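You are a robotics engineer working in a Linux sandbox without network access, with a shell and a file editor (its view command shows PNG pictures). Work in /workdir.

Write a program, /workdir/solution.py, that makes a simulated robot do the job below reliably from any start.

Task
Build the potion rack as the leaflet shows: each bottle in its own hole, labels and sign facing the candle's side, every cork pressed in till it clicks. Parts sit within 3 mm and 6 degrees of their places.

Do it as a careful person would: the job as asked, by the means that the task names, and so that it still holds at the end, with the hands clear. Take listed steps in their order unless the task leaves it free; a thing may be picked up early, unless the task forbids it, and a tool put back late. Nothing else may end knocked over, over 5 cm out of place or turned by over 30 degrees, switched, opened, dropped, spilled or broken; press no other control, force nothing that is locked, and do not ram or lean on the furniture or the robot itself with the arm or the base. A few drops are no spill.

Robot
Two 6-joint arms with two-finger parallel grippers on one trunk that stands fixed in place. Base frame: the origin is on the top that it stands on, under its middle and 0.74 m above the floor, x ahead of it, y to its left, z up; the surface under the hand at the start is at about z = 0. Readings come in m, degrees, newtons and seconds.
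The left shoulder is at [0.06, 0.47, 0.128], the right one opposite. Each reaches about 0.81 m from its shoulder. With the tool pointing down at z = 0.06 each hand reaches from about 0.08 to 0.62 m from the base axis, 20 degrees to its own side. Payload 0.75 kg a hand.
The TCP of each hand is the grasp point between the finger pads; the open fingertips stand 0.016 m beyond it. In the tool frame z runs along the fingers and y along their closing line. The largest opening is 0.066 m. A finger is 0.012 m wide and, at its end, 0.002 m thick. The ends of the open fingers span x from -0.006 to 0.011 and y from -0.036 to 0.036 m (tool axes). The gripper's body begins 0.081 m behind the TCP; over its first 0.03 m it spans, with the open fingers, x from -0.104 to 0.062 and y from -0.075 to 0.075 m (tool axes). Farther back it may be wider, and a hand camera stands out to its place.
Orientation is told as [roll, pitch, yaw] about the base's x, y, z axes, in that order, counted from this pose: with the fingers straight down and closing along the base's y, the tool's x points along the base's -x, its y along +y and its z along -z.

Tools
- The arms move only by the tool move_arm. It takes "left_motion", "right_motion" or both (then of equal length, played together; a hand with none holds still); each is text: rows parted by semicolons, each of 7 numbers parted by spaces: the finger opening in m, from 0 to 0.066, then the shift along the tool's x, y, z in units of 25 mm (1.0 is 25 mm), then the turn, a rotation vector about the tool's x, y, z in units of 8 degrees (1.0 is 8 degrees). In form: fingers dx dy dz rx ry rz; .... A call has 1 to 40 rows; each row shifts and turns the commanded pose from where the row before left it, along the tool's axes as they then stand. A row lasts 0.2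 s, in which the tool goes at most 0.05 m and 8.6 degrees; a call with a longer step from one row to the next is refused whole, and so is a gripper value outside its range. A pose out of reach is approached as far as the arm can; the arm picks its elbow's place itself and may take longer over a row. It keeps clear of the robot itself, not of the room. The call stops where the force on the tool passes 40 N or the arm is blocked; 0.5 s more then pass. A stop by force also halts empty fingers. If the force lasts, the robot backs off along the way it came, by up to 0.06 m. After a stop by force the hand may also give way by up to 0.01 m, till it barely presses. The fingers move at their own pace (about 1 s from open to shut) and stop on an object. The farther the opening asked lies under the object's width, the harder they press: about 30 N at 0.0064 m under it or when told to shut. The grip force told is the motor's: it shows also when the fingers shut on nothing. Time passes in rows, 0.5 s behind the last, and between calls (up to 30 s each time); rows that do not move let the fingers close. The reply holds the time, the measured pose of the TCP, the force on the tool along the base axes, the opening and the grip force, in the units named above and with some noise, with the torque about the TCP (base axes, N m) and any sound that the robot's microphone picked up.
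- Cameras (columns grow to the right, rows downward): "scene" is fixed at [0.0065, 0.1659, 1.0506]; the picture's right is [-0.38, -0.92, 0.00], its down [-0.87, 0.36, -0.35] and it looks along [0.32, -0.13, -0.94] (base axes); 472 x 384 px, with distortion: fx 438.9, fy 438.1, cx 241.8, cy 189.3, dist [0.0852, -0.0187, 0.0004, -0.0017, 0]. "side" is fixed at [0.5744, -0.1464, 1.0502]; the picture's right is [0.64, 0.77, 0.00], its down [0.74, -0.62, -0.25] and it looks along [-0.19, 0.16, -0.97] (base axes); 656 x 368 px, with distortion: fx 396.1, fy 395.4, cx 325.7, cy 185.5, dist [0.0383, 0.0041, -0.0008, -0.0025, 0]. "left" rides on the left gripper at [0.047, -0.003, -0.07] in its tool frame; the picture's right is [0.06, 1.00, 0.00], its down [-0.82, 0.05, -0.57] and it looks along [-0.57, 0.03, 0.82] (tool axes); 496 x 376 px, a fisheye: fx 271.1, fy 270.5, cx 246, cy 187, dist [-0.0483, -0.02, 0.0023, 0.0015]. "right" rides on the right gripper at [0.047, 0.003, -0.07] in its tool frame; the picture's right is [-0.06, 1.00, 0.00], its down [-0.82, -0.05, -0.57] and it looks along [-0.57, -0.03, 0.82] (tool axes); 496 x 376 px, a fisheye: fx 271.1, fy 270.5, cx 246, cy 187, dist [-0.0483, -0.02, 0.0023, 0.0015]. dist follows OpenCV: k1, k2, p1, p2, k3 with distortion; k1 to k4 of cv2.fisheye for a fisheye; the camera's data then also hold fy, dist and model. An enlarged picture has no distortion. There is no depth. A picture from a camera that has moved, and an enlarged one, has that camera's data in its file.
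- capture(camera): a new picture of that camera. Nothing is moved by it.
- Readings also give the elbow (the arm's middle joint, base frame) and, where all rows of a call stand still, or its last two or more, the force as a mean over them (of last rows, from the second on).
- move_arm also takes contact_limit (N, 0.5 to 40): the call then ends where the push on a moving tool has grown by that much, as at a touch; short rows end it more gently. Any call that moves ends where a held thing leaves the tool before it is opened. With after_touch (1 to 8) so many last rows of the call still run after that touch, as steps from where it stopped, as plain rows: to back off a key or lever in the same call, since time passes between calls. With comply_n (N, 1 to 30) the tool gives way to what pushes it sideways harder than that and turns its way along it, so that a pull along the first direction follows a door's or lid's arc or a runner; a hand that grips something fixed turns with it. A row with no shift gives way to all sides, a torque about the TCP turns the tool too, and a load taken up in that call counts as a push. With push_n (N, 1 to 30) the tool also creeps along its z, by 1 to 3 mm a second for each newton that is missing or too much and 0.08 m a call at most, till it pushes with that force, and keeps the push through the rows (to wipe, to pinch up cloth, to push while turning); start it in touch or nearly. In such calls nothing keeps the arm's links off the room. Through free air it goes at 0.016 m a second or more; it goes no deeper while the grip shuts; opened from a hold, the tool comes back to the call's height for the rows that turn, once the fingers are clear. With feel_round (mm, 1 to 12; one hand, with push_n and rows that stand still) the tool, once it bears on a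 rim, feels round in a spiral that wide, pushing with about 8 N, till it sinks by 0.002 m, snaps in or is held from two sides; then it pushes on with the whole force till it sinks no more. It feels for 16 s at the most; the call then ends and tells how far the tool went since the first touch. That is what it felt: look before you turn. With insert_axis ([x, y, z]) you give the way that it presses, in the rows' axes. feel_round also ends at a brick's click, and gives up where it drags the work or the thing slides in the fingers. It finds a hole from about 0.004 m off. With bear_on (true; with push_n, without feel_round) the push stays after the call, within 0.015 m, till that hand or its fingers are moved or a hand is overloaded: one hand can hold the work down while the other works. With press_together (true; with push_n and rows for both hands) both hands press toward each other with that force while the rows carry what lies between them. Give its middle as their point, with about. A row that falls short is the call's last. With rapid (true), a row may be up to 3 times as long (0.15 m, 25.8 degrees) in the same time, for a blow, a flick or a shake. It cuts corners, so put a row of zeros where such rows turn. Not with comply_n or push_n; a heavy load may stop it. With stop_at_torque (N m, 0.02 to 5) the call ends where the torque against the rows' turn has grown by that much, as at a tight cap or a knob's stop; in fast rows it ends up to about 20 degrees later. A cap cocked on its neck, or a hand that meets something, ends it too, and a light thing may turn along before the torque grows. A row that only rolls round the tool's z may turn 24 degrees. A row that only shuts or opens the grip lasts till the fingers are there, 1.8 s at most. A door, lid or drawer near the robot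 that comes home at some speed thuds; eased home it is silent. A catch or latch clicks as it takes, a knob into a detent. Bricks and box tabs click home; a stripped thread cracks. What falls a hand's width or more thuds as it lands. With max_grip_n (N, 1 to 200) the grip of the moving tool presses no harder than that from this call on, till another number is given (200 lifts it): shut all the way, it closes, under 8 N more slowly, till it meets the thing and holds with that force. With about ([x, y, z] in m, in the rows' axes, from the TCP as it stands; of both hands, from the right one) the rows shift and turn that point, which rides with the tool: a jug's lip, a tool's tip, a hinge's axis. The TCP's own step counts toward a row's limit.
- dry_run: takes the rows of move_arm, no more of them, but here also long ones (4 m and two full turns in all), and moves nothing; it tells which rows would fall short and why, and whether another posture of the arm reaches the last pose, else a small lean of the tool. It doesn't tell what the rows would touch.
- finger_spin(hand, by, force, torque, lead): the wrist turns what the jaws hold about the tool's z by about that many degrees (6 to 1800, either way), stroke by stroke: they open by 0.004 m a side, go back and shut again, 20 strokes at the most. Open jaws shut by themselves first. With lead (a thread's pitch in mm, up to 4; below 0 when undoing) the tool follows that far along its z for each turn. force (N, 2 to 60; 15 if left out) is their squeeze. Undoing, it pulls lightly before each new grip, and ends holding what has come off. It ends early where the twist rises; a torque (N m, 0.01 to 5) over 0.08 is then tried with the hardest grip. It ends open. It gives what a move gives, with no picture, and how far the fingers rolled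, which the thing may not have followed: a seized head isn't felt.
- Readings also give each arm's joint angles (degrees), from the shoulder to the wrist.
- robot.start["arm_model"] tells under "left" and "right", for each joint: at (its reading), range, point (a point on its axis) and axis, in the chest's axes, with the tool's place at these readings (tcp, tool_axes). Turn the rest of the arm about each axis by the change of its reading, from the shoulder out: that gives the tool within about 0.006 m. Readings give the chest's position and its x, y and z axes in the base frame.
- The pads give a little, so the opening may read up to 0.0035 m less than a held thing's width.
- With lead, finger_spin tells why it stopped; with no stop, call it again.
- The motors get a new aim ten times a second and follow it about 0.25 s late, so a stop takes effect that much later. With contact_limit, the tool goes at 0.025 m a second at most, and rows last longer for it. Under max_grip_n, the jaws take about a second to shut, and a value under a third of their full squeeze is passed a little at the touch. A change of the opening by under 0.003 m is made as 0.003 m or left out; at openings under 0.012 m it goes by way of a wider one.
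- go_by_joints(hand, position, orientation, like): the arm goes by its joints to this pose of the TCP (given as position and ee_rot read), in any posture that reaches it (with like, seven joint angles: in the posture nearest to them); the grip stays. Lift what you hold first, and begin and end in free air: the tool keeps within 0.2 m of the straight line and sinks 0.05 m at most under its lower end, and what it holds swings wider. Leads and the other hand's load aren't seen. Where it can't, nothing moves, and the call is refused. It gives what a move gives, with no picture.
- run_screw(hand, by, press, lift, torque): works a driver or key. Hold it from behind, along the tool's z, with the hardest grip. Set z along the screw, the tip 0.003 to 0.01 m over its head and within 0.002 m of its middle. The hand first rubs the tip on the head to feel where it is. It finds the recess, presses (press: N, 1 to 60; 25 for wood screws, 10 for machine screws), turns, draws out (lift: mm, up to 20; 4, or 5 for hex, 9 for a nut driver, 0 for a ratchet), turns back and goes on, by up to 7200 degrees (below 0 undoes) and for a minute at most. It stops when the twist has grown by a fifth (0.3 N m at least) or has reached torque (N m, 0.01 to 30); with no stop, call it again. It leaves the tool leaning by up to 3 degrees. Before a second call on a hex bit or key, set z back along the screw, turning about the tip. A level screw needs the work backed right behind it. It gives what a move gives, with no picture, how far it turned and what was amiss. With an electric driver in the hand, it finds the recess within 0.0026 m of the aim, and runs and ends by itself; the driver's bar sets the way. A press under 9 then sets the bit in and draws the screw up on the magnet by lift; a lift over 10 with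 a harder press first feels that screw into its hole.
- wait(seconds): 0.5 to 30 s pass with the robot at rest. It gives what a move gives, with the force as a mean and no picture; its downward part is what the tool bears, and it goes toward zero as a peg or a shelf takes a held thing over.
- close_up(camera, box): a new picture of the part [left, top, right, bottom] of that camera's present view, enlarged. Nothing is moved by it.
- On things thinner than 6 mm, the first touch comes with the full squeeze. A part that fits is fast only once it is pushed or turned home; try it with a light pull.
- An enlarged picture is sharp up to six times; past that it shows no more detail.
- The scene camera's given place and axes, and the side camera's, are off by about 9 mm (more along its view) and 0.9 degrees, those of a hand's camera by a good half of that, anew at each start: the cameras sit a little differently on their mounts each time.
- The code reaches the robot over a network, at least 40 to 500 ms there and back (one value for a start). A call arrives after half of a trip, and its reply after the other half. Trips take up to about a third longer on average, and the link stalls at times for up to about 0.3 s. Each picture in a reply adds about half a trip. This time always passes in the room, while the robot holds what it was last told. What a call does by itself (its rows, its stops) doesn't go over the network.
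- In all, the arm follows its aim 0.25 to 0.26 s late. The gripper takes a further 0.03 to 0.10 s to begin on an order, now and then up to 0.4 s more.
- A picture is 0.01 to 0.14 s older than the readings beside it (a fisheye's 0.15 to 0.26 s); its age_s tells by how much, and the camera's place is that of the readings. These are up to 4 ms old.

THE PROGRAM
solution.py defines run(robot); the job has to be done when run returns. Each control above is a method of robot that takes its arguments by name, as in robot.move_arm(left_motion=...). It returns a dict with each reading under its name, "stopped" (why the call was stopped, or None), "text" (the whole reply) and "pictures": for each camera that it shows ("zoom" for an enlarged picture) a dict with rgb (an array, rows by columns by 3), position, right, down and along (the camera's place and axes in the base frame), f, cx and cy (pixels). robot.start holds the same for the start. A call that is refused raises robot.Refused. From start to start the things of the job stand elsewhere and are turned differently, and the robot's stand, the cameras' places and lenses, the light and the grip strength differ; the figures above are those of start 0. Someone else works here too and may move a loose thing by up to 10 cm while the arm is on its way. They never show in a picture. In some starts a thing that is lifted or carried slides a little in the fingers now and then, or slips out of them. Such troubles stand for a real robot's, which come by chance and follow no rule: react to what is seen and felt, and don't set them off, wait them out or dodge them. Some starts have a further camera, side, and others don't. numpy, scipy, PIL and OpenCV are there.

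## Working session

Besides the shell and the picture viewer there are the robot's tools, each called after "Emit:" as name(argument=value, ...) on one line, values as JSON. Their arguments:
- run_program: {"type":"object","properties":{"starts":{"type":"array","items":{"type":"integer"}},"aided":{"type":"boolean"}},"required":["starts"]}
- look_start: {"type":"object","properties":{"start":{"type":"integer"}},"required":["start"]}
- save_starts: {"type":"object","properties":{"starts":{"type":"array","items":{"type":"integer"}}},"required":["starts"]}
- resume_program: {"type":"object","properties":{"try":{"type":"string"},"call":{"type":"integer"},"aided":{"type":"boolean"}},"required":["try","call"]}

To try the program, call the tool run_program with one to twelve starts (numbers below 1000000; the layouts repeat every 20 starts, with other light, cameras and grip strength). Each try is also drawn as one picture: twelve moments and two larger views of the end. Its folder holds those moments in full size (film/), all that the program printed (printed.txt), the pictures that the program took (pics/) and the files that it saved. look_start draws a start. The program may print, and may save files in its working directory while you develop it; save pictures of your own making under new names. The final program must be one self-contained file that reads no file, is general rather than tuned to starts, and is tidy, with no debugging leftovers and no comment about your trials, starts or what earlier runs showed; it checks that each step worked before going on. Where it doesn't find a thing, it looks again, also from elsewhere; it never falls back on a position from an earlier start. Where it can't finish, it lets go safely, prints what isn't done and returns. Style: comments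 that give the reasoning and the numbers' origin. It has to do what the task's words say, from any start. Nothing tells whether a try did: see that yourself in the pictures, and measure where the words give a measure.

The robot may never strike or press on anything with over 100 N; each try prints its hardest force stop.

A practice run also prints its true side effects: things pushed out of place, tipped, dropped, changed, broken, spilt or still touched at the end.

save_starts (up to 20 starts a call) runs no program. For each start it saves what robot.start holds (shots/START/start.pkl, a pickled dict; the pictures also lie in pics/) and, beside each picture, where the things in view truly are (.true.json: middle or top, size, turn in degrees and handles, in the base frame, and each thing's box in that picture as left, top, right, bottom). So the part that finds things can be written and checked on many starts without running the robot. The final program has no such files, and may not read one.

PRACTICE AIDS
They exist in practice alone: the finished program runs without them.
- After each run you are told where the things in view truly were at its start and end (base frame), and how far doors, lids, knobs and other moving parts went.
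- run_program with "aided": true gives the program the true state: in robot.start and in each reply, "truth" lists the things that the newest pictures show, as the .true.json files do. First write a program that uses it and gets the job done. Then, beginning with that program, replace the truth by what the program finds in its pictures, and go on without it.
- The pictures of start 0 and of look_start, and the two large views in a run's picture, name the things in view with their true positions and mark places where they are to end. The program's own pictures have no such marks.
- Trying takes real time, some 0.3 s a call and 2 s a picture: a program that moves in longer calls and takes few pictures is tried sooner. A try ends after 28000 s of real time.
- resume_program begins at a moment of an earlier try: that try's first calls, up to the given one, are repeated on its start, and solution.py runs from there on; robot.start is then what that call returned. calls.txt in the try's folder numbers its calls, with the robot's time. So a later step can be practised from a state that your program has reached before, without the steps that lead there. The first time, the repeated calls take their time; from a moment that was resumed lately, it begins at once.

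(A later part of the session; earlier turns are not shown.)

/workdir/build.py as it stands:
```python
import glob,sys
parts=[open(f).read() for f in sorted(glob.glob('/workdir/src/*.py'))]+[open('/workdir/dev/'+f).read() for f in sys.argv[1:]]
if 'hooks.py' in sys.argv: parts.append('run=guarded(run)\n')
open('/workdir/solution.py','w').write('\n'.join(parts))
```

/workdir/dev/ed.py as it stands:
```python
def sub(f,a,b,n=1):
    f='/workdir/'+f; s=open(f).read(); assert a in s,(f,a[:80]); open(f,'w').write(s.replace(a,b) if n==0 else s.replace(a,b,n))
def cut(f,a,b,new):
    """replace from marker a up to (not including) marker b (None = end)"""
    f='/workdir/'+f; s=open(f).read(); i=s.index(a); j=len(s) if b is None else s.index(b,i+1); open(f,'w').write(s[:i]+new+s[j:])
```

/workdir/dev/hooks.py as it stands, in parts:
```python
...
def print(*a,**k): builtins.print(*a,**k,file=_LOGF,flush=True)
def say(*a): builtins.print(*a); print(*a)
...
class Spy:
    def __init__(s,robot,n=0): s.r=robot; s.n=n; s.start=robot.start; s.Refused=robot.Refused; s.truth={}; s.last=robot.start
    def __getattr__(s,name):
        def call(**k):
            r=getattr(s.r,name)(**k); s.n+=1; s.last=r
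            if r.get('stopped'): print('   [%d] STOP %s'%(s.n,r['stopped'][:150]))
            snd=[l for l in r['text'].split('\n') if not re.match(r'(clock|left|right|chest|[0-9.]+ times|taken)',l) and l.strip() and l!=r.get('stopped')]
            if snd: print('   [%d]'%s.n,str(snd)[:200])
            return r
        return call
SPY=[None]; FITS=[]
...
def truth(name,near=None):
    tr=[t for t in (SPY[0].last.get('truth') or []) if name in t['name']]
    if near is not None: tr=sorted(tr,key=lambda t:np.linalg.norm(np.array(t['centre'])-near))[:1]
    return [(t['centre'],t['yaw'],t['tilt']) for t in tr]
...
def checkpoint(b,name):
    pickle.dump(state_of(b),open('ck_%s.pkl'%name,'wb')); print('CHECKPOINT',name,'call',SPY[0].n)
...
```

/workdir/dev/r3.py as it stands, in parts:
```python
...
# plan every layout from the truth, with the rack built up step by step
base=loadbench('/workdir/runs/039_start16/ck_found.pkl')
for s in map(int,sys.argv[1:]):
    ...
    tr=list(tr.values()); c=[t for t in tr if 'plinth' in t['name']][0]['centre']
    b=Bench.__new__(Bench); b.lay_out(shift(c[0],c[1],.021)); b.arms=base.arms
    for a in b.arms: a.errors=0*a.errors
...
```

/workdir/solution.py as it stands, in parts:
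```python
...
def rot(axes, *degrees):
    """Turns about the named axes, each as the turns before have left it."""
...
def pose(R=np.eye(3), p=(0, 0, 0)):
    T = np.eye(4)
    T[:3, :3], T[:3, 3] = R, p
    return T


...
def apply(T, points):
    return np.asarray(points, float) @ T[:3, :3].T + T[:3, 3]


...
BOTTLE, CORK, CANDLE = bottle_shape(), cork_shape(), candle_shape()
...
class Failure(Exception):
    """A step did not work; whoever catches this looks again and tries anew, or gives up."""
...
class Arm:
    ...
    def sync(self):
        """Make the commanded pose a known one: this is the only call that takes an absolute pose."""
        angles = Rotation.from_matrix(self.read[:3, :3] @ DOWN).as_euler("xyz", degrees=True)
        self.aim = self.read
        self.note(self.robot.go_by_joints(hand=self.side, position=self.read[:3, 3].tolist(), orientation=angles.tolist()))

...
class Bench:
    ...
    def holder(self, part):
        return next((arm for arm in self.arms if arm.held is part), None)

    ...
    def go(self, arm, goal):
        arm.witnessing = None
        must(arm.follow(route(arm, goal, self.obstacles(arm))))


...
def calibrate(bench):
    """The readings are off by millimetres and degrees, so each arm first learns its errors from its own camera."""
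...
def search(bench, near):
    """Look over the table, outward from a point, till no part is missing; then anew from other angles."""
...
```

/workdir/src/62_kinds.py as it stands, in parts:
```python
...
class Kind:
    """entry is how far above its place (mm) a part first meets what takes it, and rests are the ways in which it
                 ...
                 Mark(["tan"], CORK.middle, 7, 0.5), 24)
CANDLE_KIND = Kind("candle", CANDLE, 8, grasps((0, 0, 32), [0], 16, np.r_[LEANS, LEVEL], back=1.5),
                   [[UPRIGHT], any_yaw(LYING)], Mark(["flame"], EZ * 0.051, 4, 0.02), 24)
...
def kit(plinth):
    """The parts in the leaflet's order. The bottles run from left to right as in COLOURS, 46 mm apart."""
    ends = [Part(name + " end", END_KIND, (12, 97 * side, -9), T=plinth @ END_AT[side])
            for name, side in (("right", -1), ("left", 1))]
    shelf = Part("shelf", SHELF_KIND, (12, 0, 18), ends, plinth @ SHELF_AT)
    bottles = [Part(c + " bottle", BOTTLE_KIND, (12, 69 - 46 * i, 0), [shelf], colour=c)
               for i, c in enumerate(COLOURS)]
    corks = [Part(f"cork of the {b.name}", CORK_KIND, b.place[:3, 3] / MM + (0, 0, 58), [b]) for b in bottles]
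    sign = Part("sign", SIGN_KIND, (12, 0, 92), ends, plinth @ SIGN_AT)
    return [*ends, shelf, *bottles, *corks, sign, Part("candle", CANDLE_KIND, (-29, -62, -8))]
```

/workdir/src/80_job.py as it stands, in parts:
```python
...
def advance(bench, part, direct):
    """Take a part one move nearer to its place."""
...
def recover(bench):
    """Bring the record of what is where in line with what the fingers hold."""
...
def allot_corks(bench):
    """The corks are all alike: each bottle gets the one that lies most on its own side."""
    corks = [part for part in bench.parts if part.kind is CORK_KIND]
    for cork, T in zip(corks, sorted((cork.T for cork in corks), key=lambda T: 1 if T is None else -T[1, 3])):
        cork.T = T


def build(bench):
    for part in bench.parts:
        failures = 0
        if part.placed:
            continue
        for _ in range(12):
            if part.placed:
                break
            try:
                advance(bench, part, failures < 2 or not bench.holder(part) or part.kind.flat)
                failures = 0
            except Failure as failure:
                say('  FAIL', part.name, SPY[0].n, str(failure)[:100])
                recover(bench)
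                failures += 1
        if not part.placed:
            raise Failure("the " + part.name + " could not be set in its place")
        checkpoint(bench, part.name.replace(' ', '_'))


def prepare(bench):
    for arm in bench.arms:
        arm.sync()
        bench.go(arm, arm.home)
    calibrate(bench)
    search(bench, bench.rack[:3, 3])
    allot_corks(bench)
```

```bash
cd /workdir; cat runs/054_start7/log.txt | cut -c1-200 | head -190
```

```text
plan cork of the green bottle 3.38 [('left', [-0.0, 10.0], 0.1, 0.3, [347.0, 55.0, 79.0], 0)]
   pre cork of the green bottle 1.0 0.89 145 [-0.64 -0.66 -0.08 -0.11 -0.19 -0.11]
   at grasp [-0.04  0.37  0.1   0.2   1.35 -2.07] 7 [-0.27 -0.12 -0.07  0.2  -0.25 -0.57]
   hold cork of the green bottle 1.0 0.98 [ 0.03  0.84  0.   -0.15  0.02 -0.01] 0.0174
plan cork of the green bottle 3.26 [('left', [-0.0, 9.0], 0.0, 0.3, [347.0, 55.0, 79.0], 0)]
   rack left 0.76 [ 0.04 -0.11  0.14 -0.91 -0.87  0.  ]
   hold cork of the green bottle 0.98 0.96 [ 0.04 -0.78  0.01  0.77 -0.29 -0.81] 0.0172
   host green bottle 0.81 [-0.14 -0.18 -0.07]
      lined 5      sink [0.2 0.3 1.6] [ 0.3  0.3 -0.7] [ 0.2  0.7 -4. ] [ 0.1  0.6 -6.4] [-4.6  6.2 -1.1]
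   hold cork of the green bottle 0.97 0.94 [0.01 0.49 0.   0.17 0.01 0.59] 0.0172
   in [-0.56  0.26 -0.04  0.04  0.09 -6.95]
   down [-0.24  0.14  0.01  0.11  0.03  1.04] [-4.7  6.5 -0.2]
   down 0 [-0.24  0.14  0.01  0.11  0.03  1.04] [-4.7  6.5 -0.2]
   rack left 0.75 [ 0.06 -0.1   0.17 -0.7  -0.81  0.04]
   CHECK cork of the green bottle 0.99 0.97 [-0.44  0.08 -0.09] [ 0.2 -0.6  0.9]
press left 1.46 0
   rack left 0.88 [ 0.04 -0.15  0.09 -0.83 -0.89 -0.12]
   CHECK cork of the green bottle 1.0 0.96 [ 1.32 -0.28 -0.17] [ 0.3 -0.9  0.9]
      lined 6      sink [-0.3 -0.2  2.1] [-0.3 -0.3  0.8] [-0.3 -0.3  0.7] [-2.1  3.4  5.1]
       [-0.3 -0.3  0.7] [-2.1  3.4  5.1] [ 0.14 -0.61 -1.32 -0.25  0.8  -0.  ]
       [-0.5 -0.1  0.4] [-2.   2.7 11.1] [ 0.18 -0.85 -0.67 -0.23  0.68 -0.01]
       [-0.2 -0.2  0.3] [ 0.8 -2.3 17.6] [ 0.14 -1.26 -0.6  -0.11  0.92 -0.1 ]
       [-0.5  0.4  0.2] [-1.9  0.5 18.7] [ 0.15 -1.57 -0.39 -0.09  0.8  -0.12]
       [-0.3  0.1  0.1] [ 1.  -0.7 19.9] [ 0.12 -1.92 -0.31 -0.03  0.91 -0.06]
   [542] ['heard: snap']
       [-0.3  0.4 -0.8] [ 2.6 -4.8 24.3] [ 0.1  -2.15 -0.17 -0.01  0.87 -0.09]
CHECKPOINT cork_of_the_green_bottle call 543
plan cork of the purple bottle 3.84 [('left', [-0.0, 10.0], 0.1, 0.8, [347.0, 9.0, 79.0], 0)]
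   pre cork of the purple bottle 0.98 0.93 142 [ 0.23 -1.07 -0.2  -0.84  0.4   0.21]
   at grasp [-0.27 -0.29  0.02  1.13 -0.54  0.08] 1 [-0.14 -0.22  0.04  1.03 -0.23 -0.92]
   hold cork of the purple bottle 1.0 0.94 [0.05 3.67 0.   0.25 0.04 0.71] 0.0176
plan cork of the purple bottle 4.02 [('left', [-0.0, 7.0], 0.0, 1.0, [347.0, 9.0, 79.0], 0)]
   rack left 0.66 [ 0.12 -0.11 -0.22 -0.85 -0.93 -0.83]
   hold cork of the purple bottle 1.0 0.97 [ 0.04  0.68 -0.    0.05  0.22  0.15] 0.0176
   host purple bottle 0.96 [ 0.17 -0.13  0.18]
      lined 2      sink [ 0.4 -0.3  2.8] [-0.1  0.4 -2.2] [-0.5  1.1 -5.6] [-3.   7.4  0. ]
   hold cork of the purple bottle 1.0 0.98 [ 0.04  0.02  0.    0.09  0.04 -0.16] 0.0176
   in [ 0.42  0.04  0.08 -0.36  1.08 -5.43]
   down [-0.16 -0.28 -0.27  0.86 -1.49  0.91] [ 3.5 -6.6 13.9]
   down 2 [-0.19 -0.14 -0.28  0.3  -0.6   0.3 ] [ 0.4 -1.2 10.5]
   rack left 0.65 [ 0.2  -0.08 -0.28 -0.74 -1.12 -0.27]
   CHECK cork of the purple bottle 0.99 0.94 [-0.2  -0.36 -0.04] [ 0.3 -0.   1.4]
press left 2.1 10
   rack left 0.69 [ 0.18 -0.09 -0.28 -0.78 -1.37 -0.59]
   CHECK cork of the purple bottle 0.94 0.91 [0.17 0.64 0.01] [ 0.5 -0.   2.5]
      lined 7      sink [-0.   0.1  0.8] [0.1 0.1 0.5] [ 0.2 -0.   0.4] [-0.   0.2  0.2] [-4.7  6.4  6.1]
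       [-0.   0.2  0.2] [-4.7  6.4  6.1] [ 0.22 -0.79 -1.17 -0.14  0.81 -0.08]
       [0.1 0.2 0.1] [ 0.9 -2.6 12.7] [ 0.21 -1.12 -0.76 -0.27  1.04 -0.09]
       [-0.6  0.5 -0.4] [-2.1  1.6 13.2] [ 0.2  -1.36 -0.45 -0.22  0.91 -0.04]
       [-0.6  0.6 -0.6] [ 0.4 -1.5 15.7] [ 0.2  -1.76 -0.41 -0.33  1.11  0.07]
       [-1.   1.4 -0.8] [-3.9  5.5 16. ] [ 0.18 -2.1  -0.24 -0.34  0.9   0.02]
       [-0.6  0.8 -0.8] [-2.9  4.7 17.6] [ 0.19 -2.31 -0.56 -0.46  0.72  0.03]
       [-0.6  0.8 -0.9] [-4.9  5.9 18.5] [ 0.19 -2.72 -0.53 -0.55  0.99  0.03]
   [598] ['heard: snap']
       [-0.8  0.7 -1.7] [-3.   2.1 21.4] [ 0.15 -3.08 -0.52 -0.49  1.19 -0.04]
CHECKPOINT cork_of_the_purple_bottle call 599
plan cork of the red bottle 4.4 [('right', [-0.0, 20.0], 0.5, 0.9, [347.0, -37.0, 79.0], 0)]
   pre cork of the red bottle 0.99 0.82 107 [ 0.32  0.08 -0.04  0.08 -0.07 -0.87]
   at grasp [ 0.13 -0.26 -0.02  0.17 -0.53  0.28] 0 [ 0.13 -0.26 -0.02  0.17 -0.53  0.28]
   hold cork of the red bottle 0.94 0.87 [ 0.01 -1.24  0.    0.27  0.06 -0.54] 0.0172
plan cork of the red bottle 4.02 [('right', [0.0, 21.0], 0.0, 1.0, [347.0, -37.0, 79.0], 0)]
   rack right 0.72 [ 0.07 -0.05  0.21 -0.57 -1.31  0.02]
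   hold cork of the red bottle 0.89 0.83 [ 0.01 -0.6   0.   -0.57  0.11 -0.09] 0.0172
   host red bottle 0.98 [ 0.16 -0.31 -0.  ]
      lined 4      sink [-0.2  0.1  3.5] [-0.1 -0.1 -0.8] [-0.4 -0.7 -4.8] [-3.4 -5.4 -0.6]
   hold cork of the red bottle 0.96 0.9 [ 0.   -0.58  0.    0.13  0.04  0.2 ] 0.0172
   in [-0.68  0.67 -0.01 -0.16 -0.36 -4.85]
   down [ 0.19 -0.21  0.24  0.44  0.12  2.73] [3.4 5.2 2.7]
   down 13 [ 0.4  -0.56  0.52  0.03  0.08  1.86] [ 2.3  4.5 12.2]
   rack right 0.86 [ 0.08 -0.1   0.4  -0.33 -1.2  -0.07]
   CHECK cork of the red bottle 1.0 0.96 [ 0.09 -0.02  0.01] [-0.1 -0.1  0.5]
press right 1.34 0
   rack right 0.72 [ 0.12 -0.14  0.11 -0.64 -1.03 -0.21]
   CHECK cork of the red bottle 0.99 0.91 [-0.42 -1.06 -0.05] [ 0.5 -0.1  0.9]
      lined 17      sink [0.  0.  2.2] [ 0.3 -0.6  2.4] [ 1.2 -0.6  0.8] [ 1.2 -0.7  0.7] [ 1.7 -0.2  0.7] [ 1.6 -0.2  0.6] [-1.4 -3.9  9.2]
       [ 1.6 -0.1  0.6] [-1.4 -3.9  9.2] [ 0.   -0.64 -0.18  0.09  0.06  0.14]
       [ 1.6 -0.1  0.4] [ 1.8  2.9 14.7] [ 0.16 -0.89  0.28  0.09  0.12  0.14]
       [ 1.2 -0.5  0.4] [ 1.6  1.7 17. ] [ 0.23 -1.11  0.61  0.1  -0.03  0.03]
       [ 1.2 -0.7 -0.1] [ 3.3  1.8 20.6] [ 0.3  -1.5   0.57  0.17  0.25 -0.11]
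   [677] ['heard: snap']
       [ 0.9 -0.8 -0.8] [ 2.4  1.7 20.8] [ 0.37 -1.71  0.78  0.18  0.19 -0.13]
CHECKPOINT cork_of_the_red_bottle call 678
plan cork of the blue bottle 3.49 [('right', [-0.0, 10.0], 0.3, 0.2, [347.0, -83.0, 79.0], 0)]
   pre cork of the blue bottle 0.99 0.91 144 [ 0.95  0.27  0.31 -0.45  0.13 -0.83]
   at grasp [ 0.07  0.29  0.01  0.13 -0.35 -0.32] 0 [ 0.07  0.29  0.01  0.13 -0.35 -0.32]
   hold cork of the blue bottle 0.98 0.83 [-0.01 -0.4  -0.    0.34 -0.11 -0.48] 0.0174
plan cork of the blue bottle 3.26 [('right', [0.0, 11.0], 0.0, 0.3, [347.0, -83.0, 79.0], 0)]
   rack right 0.73 [ 0.09 -0.12 -0.03 -0.47 -0.62 -0.25]
   hold cork of the blue bottle 0.99 0.97 [-0.01  0.03 -0.    0.74  0.13 -1.55] 0.0174
   host blue bottle 0.95 [-0.06  0.13  0.02]
      lined 10      sink [ 0.2 -0.   1.7] [1.2 1.1 1.9] [ 0.2  0.1 -3.3] [ 0.8 -0.3 -6.1] [-4.3 -4.9 -0.6]
   hold cork of the blue bottle 1.0 0.96 [-0.01  0.37  0.   -0.19 -0.07  0.68] 0.0174
   in [ 0.1   0.35  0.19  0.73 -0.35 -6.76]
   down [ 0.35 -0.13  0.15  1.05  0.01  1.21] [5.1 5.2 1.4]
   down 1 [ 0.44 -0.23  0.02  0.7  -0.06  1.1 ] [4.9 5.  3. ]
   rack right 0.62 [ 0.15 -0.13  0.15 -0.47 -0.84 -0.4 ]
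   CHECK cork of the blue bottle 0.98 0.93 [ 0.48 -0.07 -0.09] [0.4 0.4 1. ]
press right 0.91 0
   rack right 0.83 [-0.16 -0.18  0.18 -0.21 -0.36 -0.38]
   CHECK cork of the blue bottle 0.97 0.91 [-2.1  -0.95  0.12] [ 0.5  0.3 -0.2]
      lined 3      sink [ 0.1 -0.1  3.5] [-0.3 -0.3  1.5] [-0.3 -0.3  1.4] [-1.4 -3.1  5.7]
       [-0.3 -0.3  1.4] [-1.4 -3.1  5.7] [ 0.01 -0.31 -0.4   0.14  0.24 -0.08]
       [-0.3 -0.1  1.1] [ 1.1  0.9 14.4] [ 0.02 -0.65 -0.15  0.08  0.39 -0.06]
       [-0.7 -0.5  1.2] [ 0.9  1.4 14.5] [-0.08 -0.9   0.18  0.11  0.11 -0.07]
       [-0.6 -0.5  1.1] [-1.9 -3.5 14.9] [-0.1  -1.24  0.26  0.11  0.12 -0.06]
       [-0.5 -0.5  1. ] [-2.  -2.5 17.9] [-0.09 -1.58  0.34  0.11  0.13 -0.05]
       [-0.6 -0.3  1.1] [-0.7  0.9 21.7] [-0.12 -1.91  0.47  0.11  0.1  -0.08]
   [736] ['heard: snap']
       [-0.4 -0.3 -0. ] [-1.3 -1.7 21.5] [-0.12 -2.18  0.46  0.11  0.27 -0.06]
CHECKPOINT cork_of_the_blue_bottle call 737
plan sign 6.4 [('right', [-90.0, 20.0], 2.2, 1.2, [347.0, -14.0, 113.0], 0)]
   pre sign 0.95 0.93 259 [ 0.02 -0.37 -0.05  0.41 -1.16  1.33]
   at grasp [-0.31  0.04 -0.15  0.96 -1.84 -2.99] 5 [-0.21 -0.06  0.13  0.05 -0.14 -0.29]
   hold sign 1.0 0.98 [-0.27  0.85  0.25  0.   -0.1   1.08] 0.0029
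plan sign 4.19 [('right', [-90.0, 19.0], 0.0, 1.2, [347.0, -14.0, 113.0], 0)]
   rack right 0.77 [ 0.1  -0.11  0.02 -0.35 -0.66  0.06]
   rack left 0.82 [ 0.11 -0.01  0.05 -0.22 -1.24  0.4 ]
   hold sign 0.97 0.92 [-0.17 -0.81  0.06  0.09  0.04 -0.17] 0.0029
   host right end 0.93 [-0.14  0.45 -0.02]
   host left end 0.96 [-0.17  0.2  -0.12]
      lined 4      sink [ 0.2 -0.1  3.1] [-0.5 -0.5 -1.4] [-0.1 -1.7 -3.9] [-1.1 -1.5 -8.1] [-3.5 -4.  -1.2]
   hold sign 0.99 0.97 [-0.24  0.08  0.07  0.87  0.07  0.02] 0.0029
   in [-0.38  0.63  0.14 -0.67 -0.63 -8.23]
   down [ 0.02 -0.13 -0.02  0.67  1.35  0.23] [2.6 3.8 8. ]
   down 2 [ 0.22 -0.41 -0.04  0.56  0.56  0.13] [2.8 6.2 5.4]
   rack right 0.77 [ 0.21 -0.23  0.13 -0.24 -0.79 -0.45]
   CHECK sign 0.96 0.93 [-0.02 -0.08  0.09] [0.1 0.9 0.3]
CHECKPOINT sign call 808
plan candle 4.25 [('right', [-0.0, -20.0], 0.3, 0.9, [306.0, -76.0, 13.0], 0)]
   pre candle 0.98 0.78 214 [-0.16 -0.15 -0.53 -0.55 -0.05  1.77]
   at grasp [ 0.13 -0.4   0.06  1.22  1.36  0.93] 1 [ 0.08 -0.32  0.18 -0.28  0.87 -0.48]
   hold candle 0.99 0.82 [-0.26  0.67  0.06 -0.27 -0.04  0.08] 0.0146
plan candle 4.02 [('right', [-0.0, -21.0], 0.0, 1.0, [306.0, -76.0, 13.0], 0)]
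   rack right 0.87 [ 0.02  0.07  0.13 -0.36 -0.41 -0.01]
   hold candle 0.99 0.84 [-0.28 -0.11  0.08 -0.23  0.24 -0.38] 0.0146
      lined 2      sink [0.4 0.8 3.6] [ 0.4 -0.3 -0. ] [ 0.3 -0.6 -0.8] [ 1.  -0.6 -1.4] [ 0.8 -0.6 -6.6] [0.8 0.3 3. ]
   hold candle 0.75 0.71 [-0.3   1.14  0.08  1.91  0.15 -1.01] 0.0146
   in [-0.36  1.19 -0.45 -1.35 -0.7  -6.75]
   down [ 0.04  0.26 -0.18 -0.9   0.05 -1.32] [ 2.2  4.5 -0.5]
   down 0 [ 0.04  0.26 -0.18 -0.9   0.05 -1.32] [ 2.2  4.5 -0.5]
   rack right 0.88 [-0.06  0.07  0.1  -0.65 -1.07  0.02]
   CHECK candle 0.83 0.78 [ 0.03  0.23 -0.19] [-0.3  0.5 -0.6]
CHECKPOINT candle call 842
```

```bash
cd /workdir && ls runs/054_start7/film; python3 -c "
from PIL import Image
im=Image.open('runs/054_start7/film.png'); print(im.size)"
```

```text
00_0s.png
01_42s.png
02_88s.png
03_138s.png
04_218s.png
05_317s.png
06_504s.png
07_694s.png
08_906s.png
09_1059s.png
10_1244s.png
11_1422s.png
(1280, 1000)
```

View /workdir/runs/054_start7/film.png

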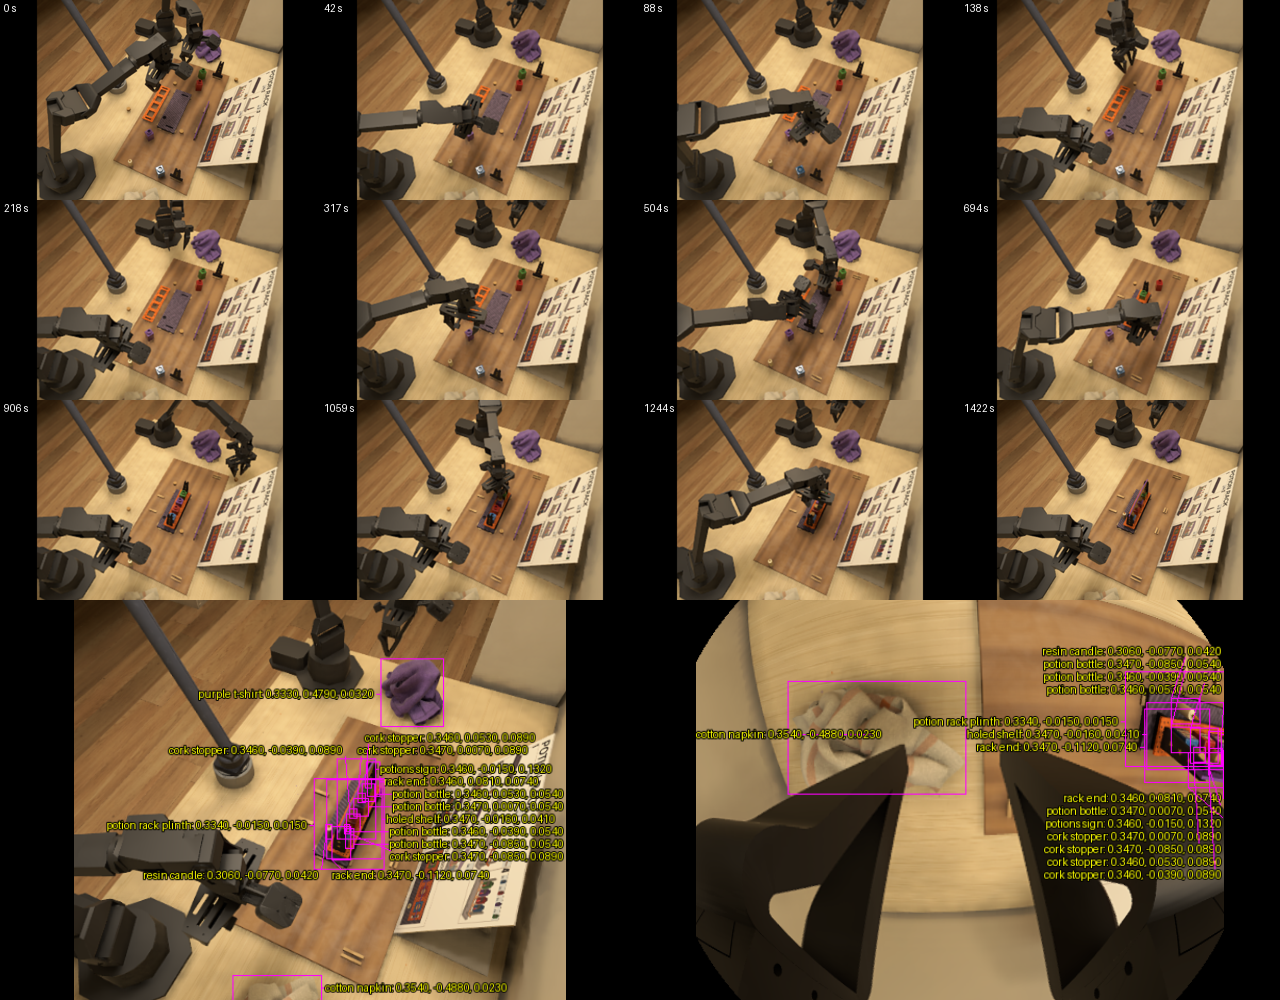

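```bash
cd /workdir/dev && python3 - <<'EOF'
from ed import *
sub('src/62_kinds.py','(-29, -62, -8))]','(-29, -62, -9))]')
sub('src/62_kinds.py','Kind("candle", CANDLE, 8,','Kind("candle", CANDLE, 9,')
cut('src/80_job.py','def build(',None,'''def build(bench):
    for part in bench.parts:
        failures = 0
        if part.placed:
            continue
        for _ in range(14):
            if part.placed:
                break
            try:
                advance(bench, part, failures < 2 or not bench.holder(part) or part.kind.flat)
                failures = 0
            except Failure as failure:
                say('  FAIL', part.name, SPY[0].n, str(failure)[:100])
                recover(bench)
                failures += 1
        if not part.placed:
            raise Failure("the " + part.name + " could not be set in its place")
        checkpoint(bench, part.name.replace(' ', '_'))


def prepare(bench):
    for arm in bench.arms:
        arm.sync()
        bench.go(arm, arm.home)
    calibrate(bench)
    checkpoint(bench, 'calibrated')
    search(bench, bench.rack[:3, 3])
    allot_corks(bench)
    checkpoint(bench, 'found')


def park(bench):
    for arm in bench.arms:
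        bench.go(arm, arm.home)


def run(robot):
    SPY[0] = robot = Spy(robot)
    bench = Bench(robot)
    try:
        prepare(bench)
        build(bench)
    except (Failure, robot.Refused) as failure:
        say("Stopped:", failure)
        say("Not done:", ", ".join(part.name for part in bench.parts if not part.placed) or "everything")
    park(bench)
    verdict(bench)
''')
sub('dev/hooks.py','''            if r.get('stopped'): print(''','''            s.watch(r)
            if r.get('stopped'): print(''')
sub('dev/hooks.py','''    def __getattr__(s,name):''','''    def watch(s,r):
        if 'left_position' in r: s.tcp=[np.array(r[k+'_position']) for k in('left','right')]
        for t in r.get('truth') or []:
            if re.search('shirt|napkin|cloth|towel',t['name']) or 'centre' not in t: continue
            c=np.array(t['centre']); old=s.truth.setdefault(t['name'],[])
            if min([np.linalg.norm(c-p) for p in s.__dict__.get('tcp',[])]+[9])<0.09 and c[2]>0.03: continue
            if not any(np.linalg.norm(c-o)<0.004 for o in old):
                old.append(c)
                if s.n>0: print('   [%d] TRUTH'%s.n,t['name'],(c*1000).round().tolist(),t['yaw'],t['tilt'])
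    def __getattr__(s,name):''')
sub('dev/hooks.py',"s.truth={}; s.last=robot.start","s.truth={}; s.last=robot.start; n,s.n=s.n,0; s.watch(robot.start); s.n=n")
open('hooks.py','a').write('''
def verdict(b):
    if not SPY[0].start.get('truth'): return
    tr={}
    for cam in('scene','left','right'):
        for t in SPY[0].capture(camera=cam).get('truth') or []:
            if 'centre' in t: tr[t['name'],tuple(t['centre'])]=t
    pl=[t for t in tr.values() if 'plinth' in t['name']]
    P=pose(rot('z',pl[0]['yaw']+90),np.r_[pl[0]['centre'][:2],0.021]) if pl else b.rack; out=[]; bad=0
    for p in b.parts:
        c=apply(P@p.place,p.shape.middle); ts=[t for t in tr.values() if p.kind.name in t['name']]
        if not ts: out.append(p.name[:3]+' unseen'); continue
        t=min(ts,key=lambda t:np.linalg.norm(t['centre']-c)); d=np.linalg.norm(t['centre']-c)*1000; yaw=0 if p.kind.round else abs((t['yaw']+90+180)%360-180)
        bad+=d>3 or t['tilt']>6 or yaw>6
        out.append('%s %.1f/%d/%d'%(p.name[:3],d,t['tilt'],yaw))
    say('VERDICT','BAD' if bad else 'ok',SPY[0].n,round(time.process_time())); print(' '.join(out))
''')
EOF
cd .. && python3 build.py hooks.py && python3 -c "import ast;ast.parse(open('solution.py').read())"; sed -i 's#runs/039_start16/ck_found.pkl#runs/050_start16/ck_found.pkl#; s#b.arms=base.arms#b.arms=base.arms#' dev/r3.py; cd dev; python3 r3.py 0 1 2 3 4 5 6 7 8 9 10 11 12 13 14 15 16 17 18 19
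```

```text
0 ri3 le3 sh6 gr7/4 pu4 re5 bl4 co3 co4 co3 co3 si6 ca4 1
1 ri3 le3 sh6 gr8/3 pu4 re5 bl7/3 co3 co4 co4 co3 si6 ca13/4 3
2 ri3 le3 sh4 gr4 pu6 re3 bl8/4 co4 co4 co3 co3 si4 ca5 1
3 ri3 le3 sh6 gr5 pu4 re3 bl7/3 co3 co6 co4 co3 si6 ca4 1
4 ri3 le4 sh4 gr4 pu6 re10/3 bl7/3 co4 co5 co3 co3 si5 ca4 1
5 ri3 le3 sh6 gr6/3 pu14/11/4 re5 bl6/3 co3 co4 co3 co4 si6 ca4 2
6 ri3 le3 sh6 gr13/10 pu4 re3 bl8 co3 co4 co3 co3 si6 ca4 1
7 ri3 le3 sh6 gr3 pu4 re3 bl3 co3 co4 co4 co3 si6 ca4 1
8 ri3 le3 sh6 gr6/3 pu4 re5 bl14/10/3 co3 co4 co3 co3 si6 ca4 3
9 ri3 le3 sh4 gr4 pu8 re8/4 bl7 co4 co4 co3 co3 si4 ca5 1
10 ri3 le4 sh4 gr4 pu8/3 re7/3 bl3 co4 co5 co3 co3 si5 ca4 1
11 ri3 le3 sh6 gr6 pu4 re3 bl6/3 co3 co4 co3 co3 si6 ca4 1
12 ri3 le3 sh4 gr7/5 pu13/10/3 re3 bl13/10/3 co4 co4 co3 co3 si4 ca5 6
13 ri3 le3 sh6 gr6 pu4 re4 bl6/3 co3 co4 co4 co3 si6 ca4 1
14 ri3 le3 sh6 gr3 pu14/11/5 re5 bl3 co4 co4 co4 co3 si6 ca4 3
15 ri3 le3 sh6 gr13/3 pu9/4 re3 bl7/3 co3 co4 co3 co3 si6 ca4 2
16 ri3 le3 sh6 gr5 pu4 re3 bl6/3 co18/10 co4 co3 co3 si6 ca4 2
17 ri3 le3 sh6 gr3 pu4 re7/4 bl3 co3 co4 co3 co3 si6 ca4 1
18 ri3 le3 sh6 gr4 pu4 re7/3 bl3 co3 co4 co3 co3 si6 ca4 1
19 ri3 le3 sh4 gr3 pu3 re3 bl11/4 co4 co4 co3 co3 si4 ca12/5 3
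```

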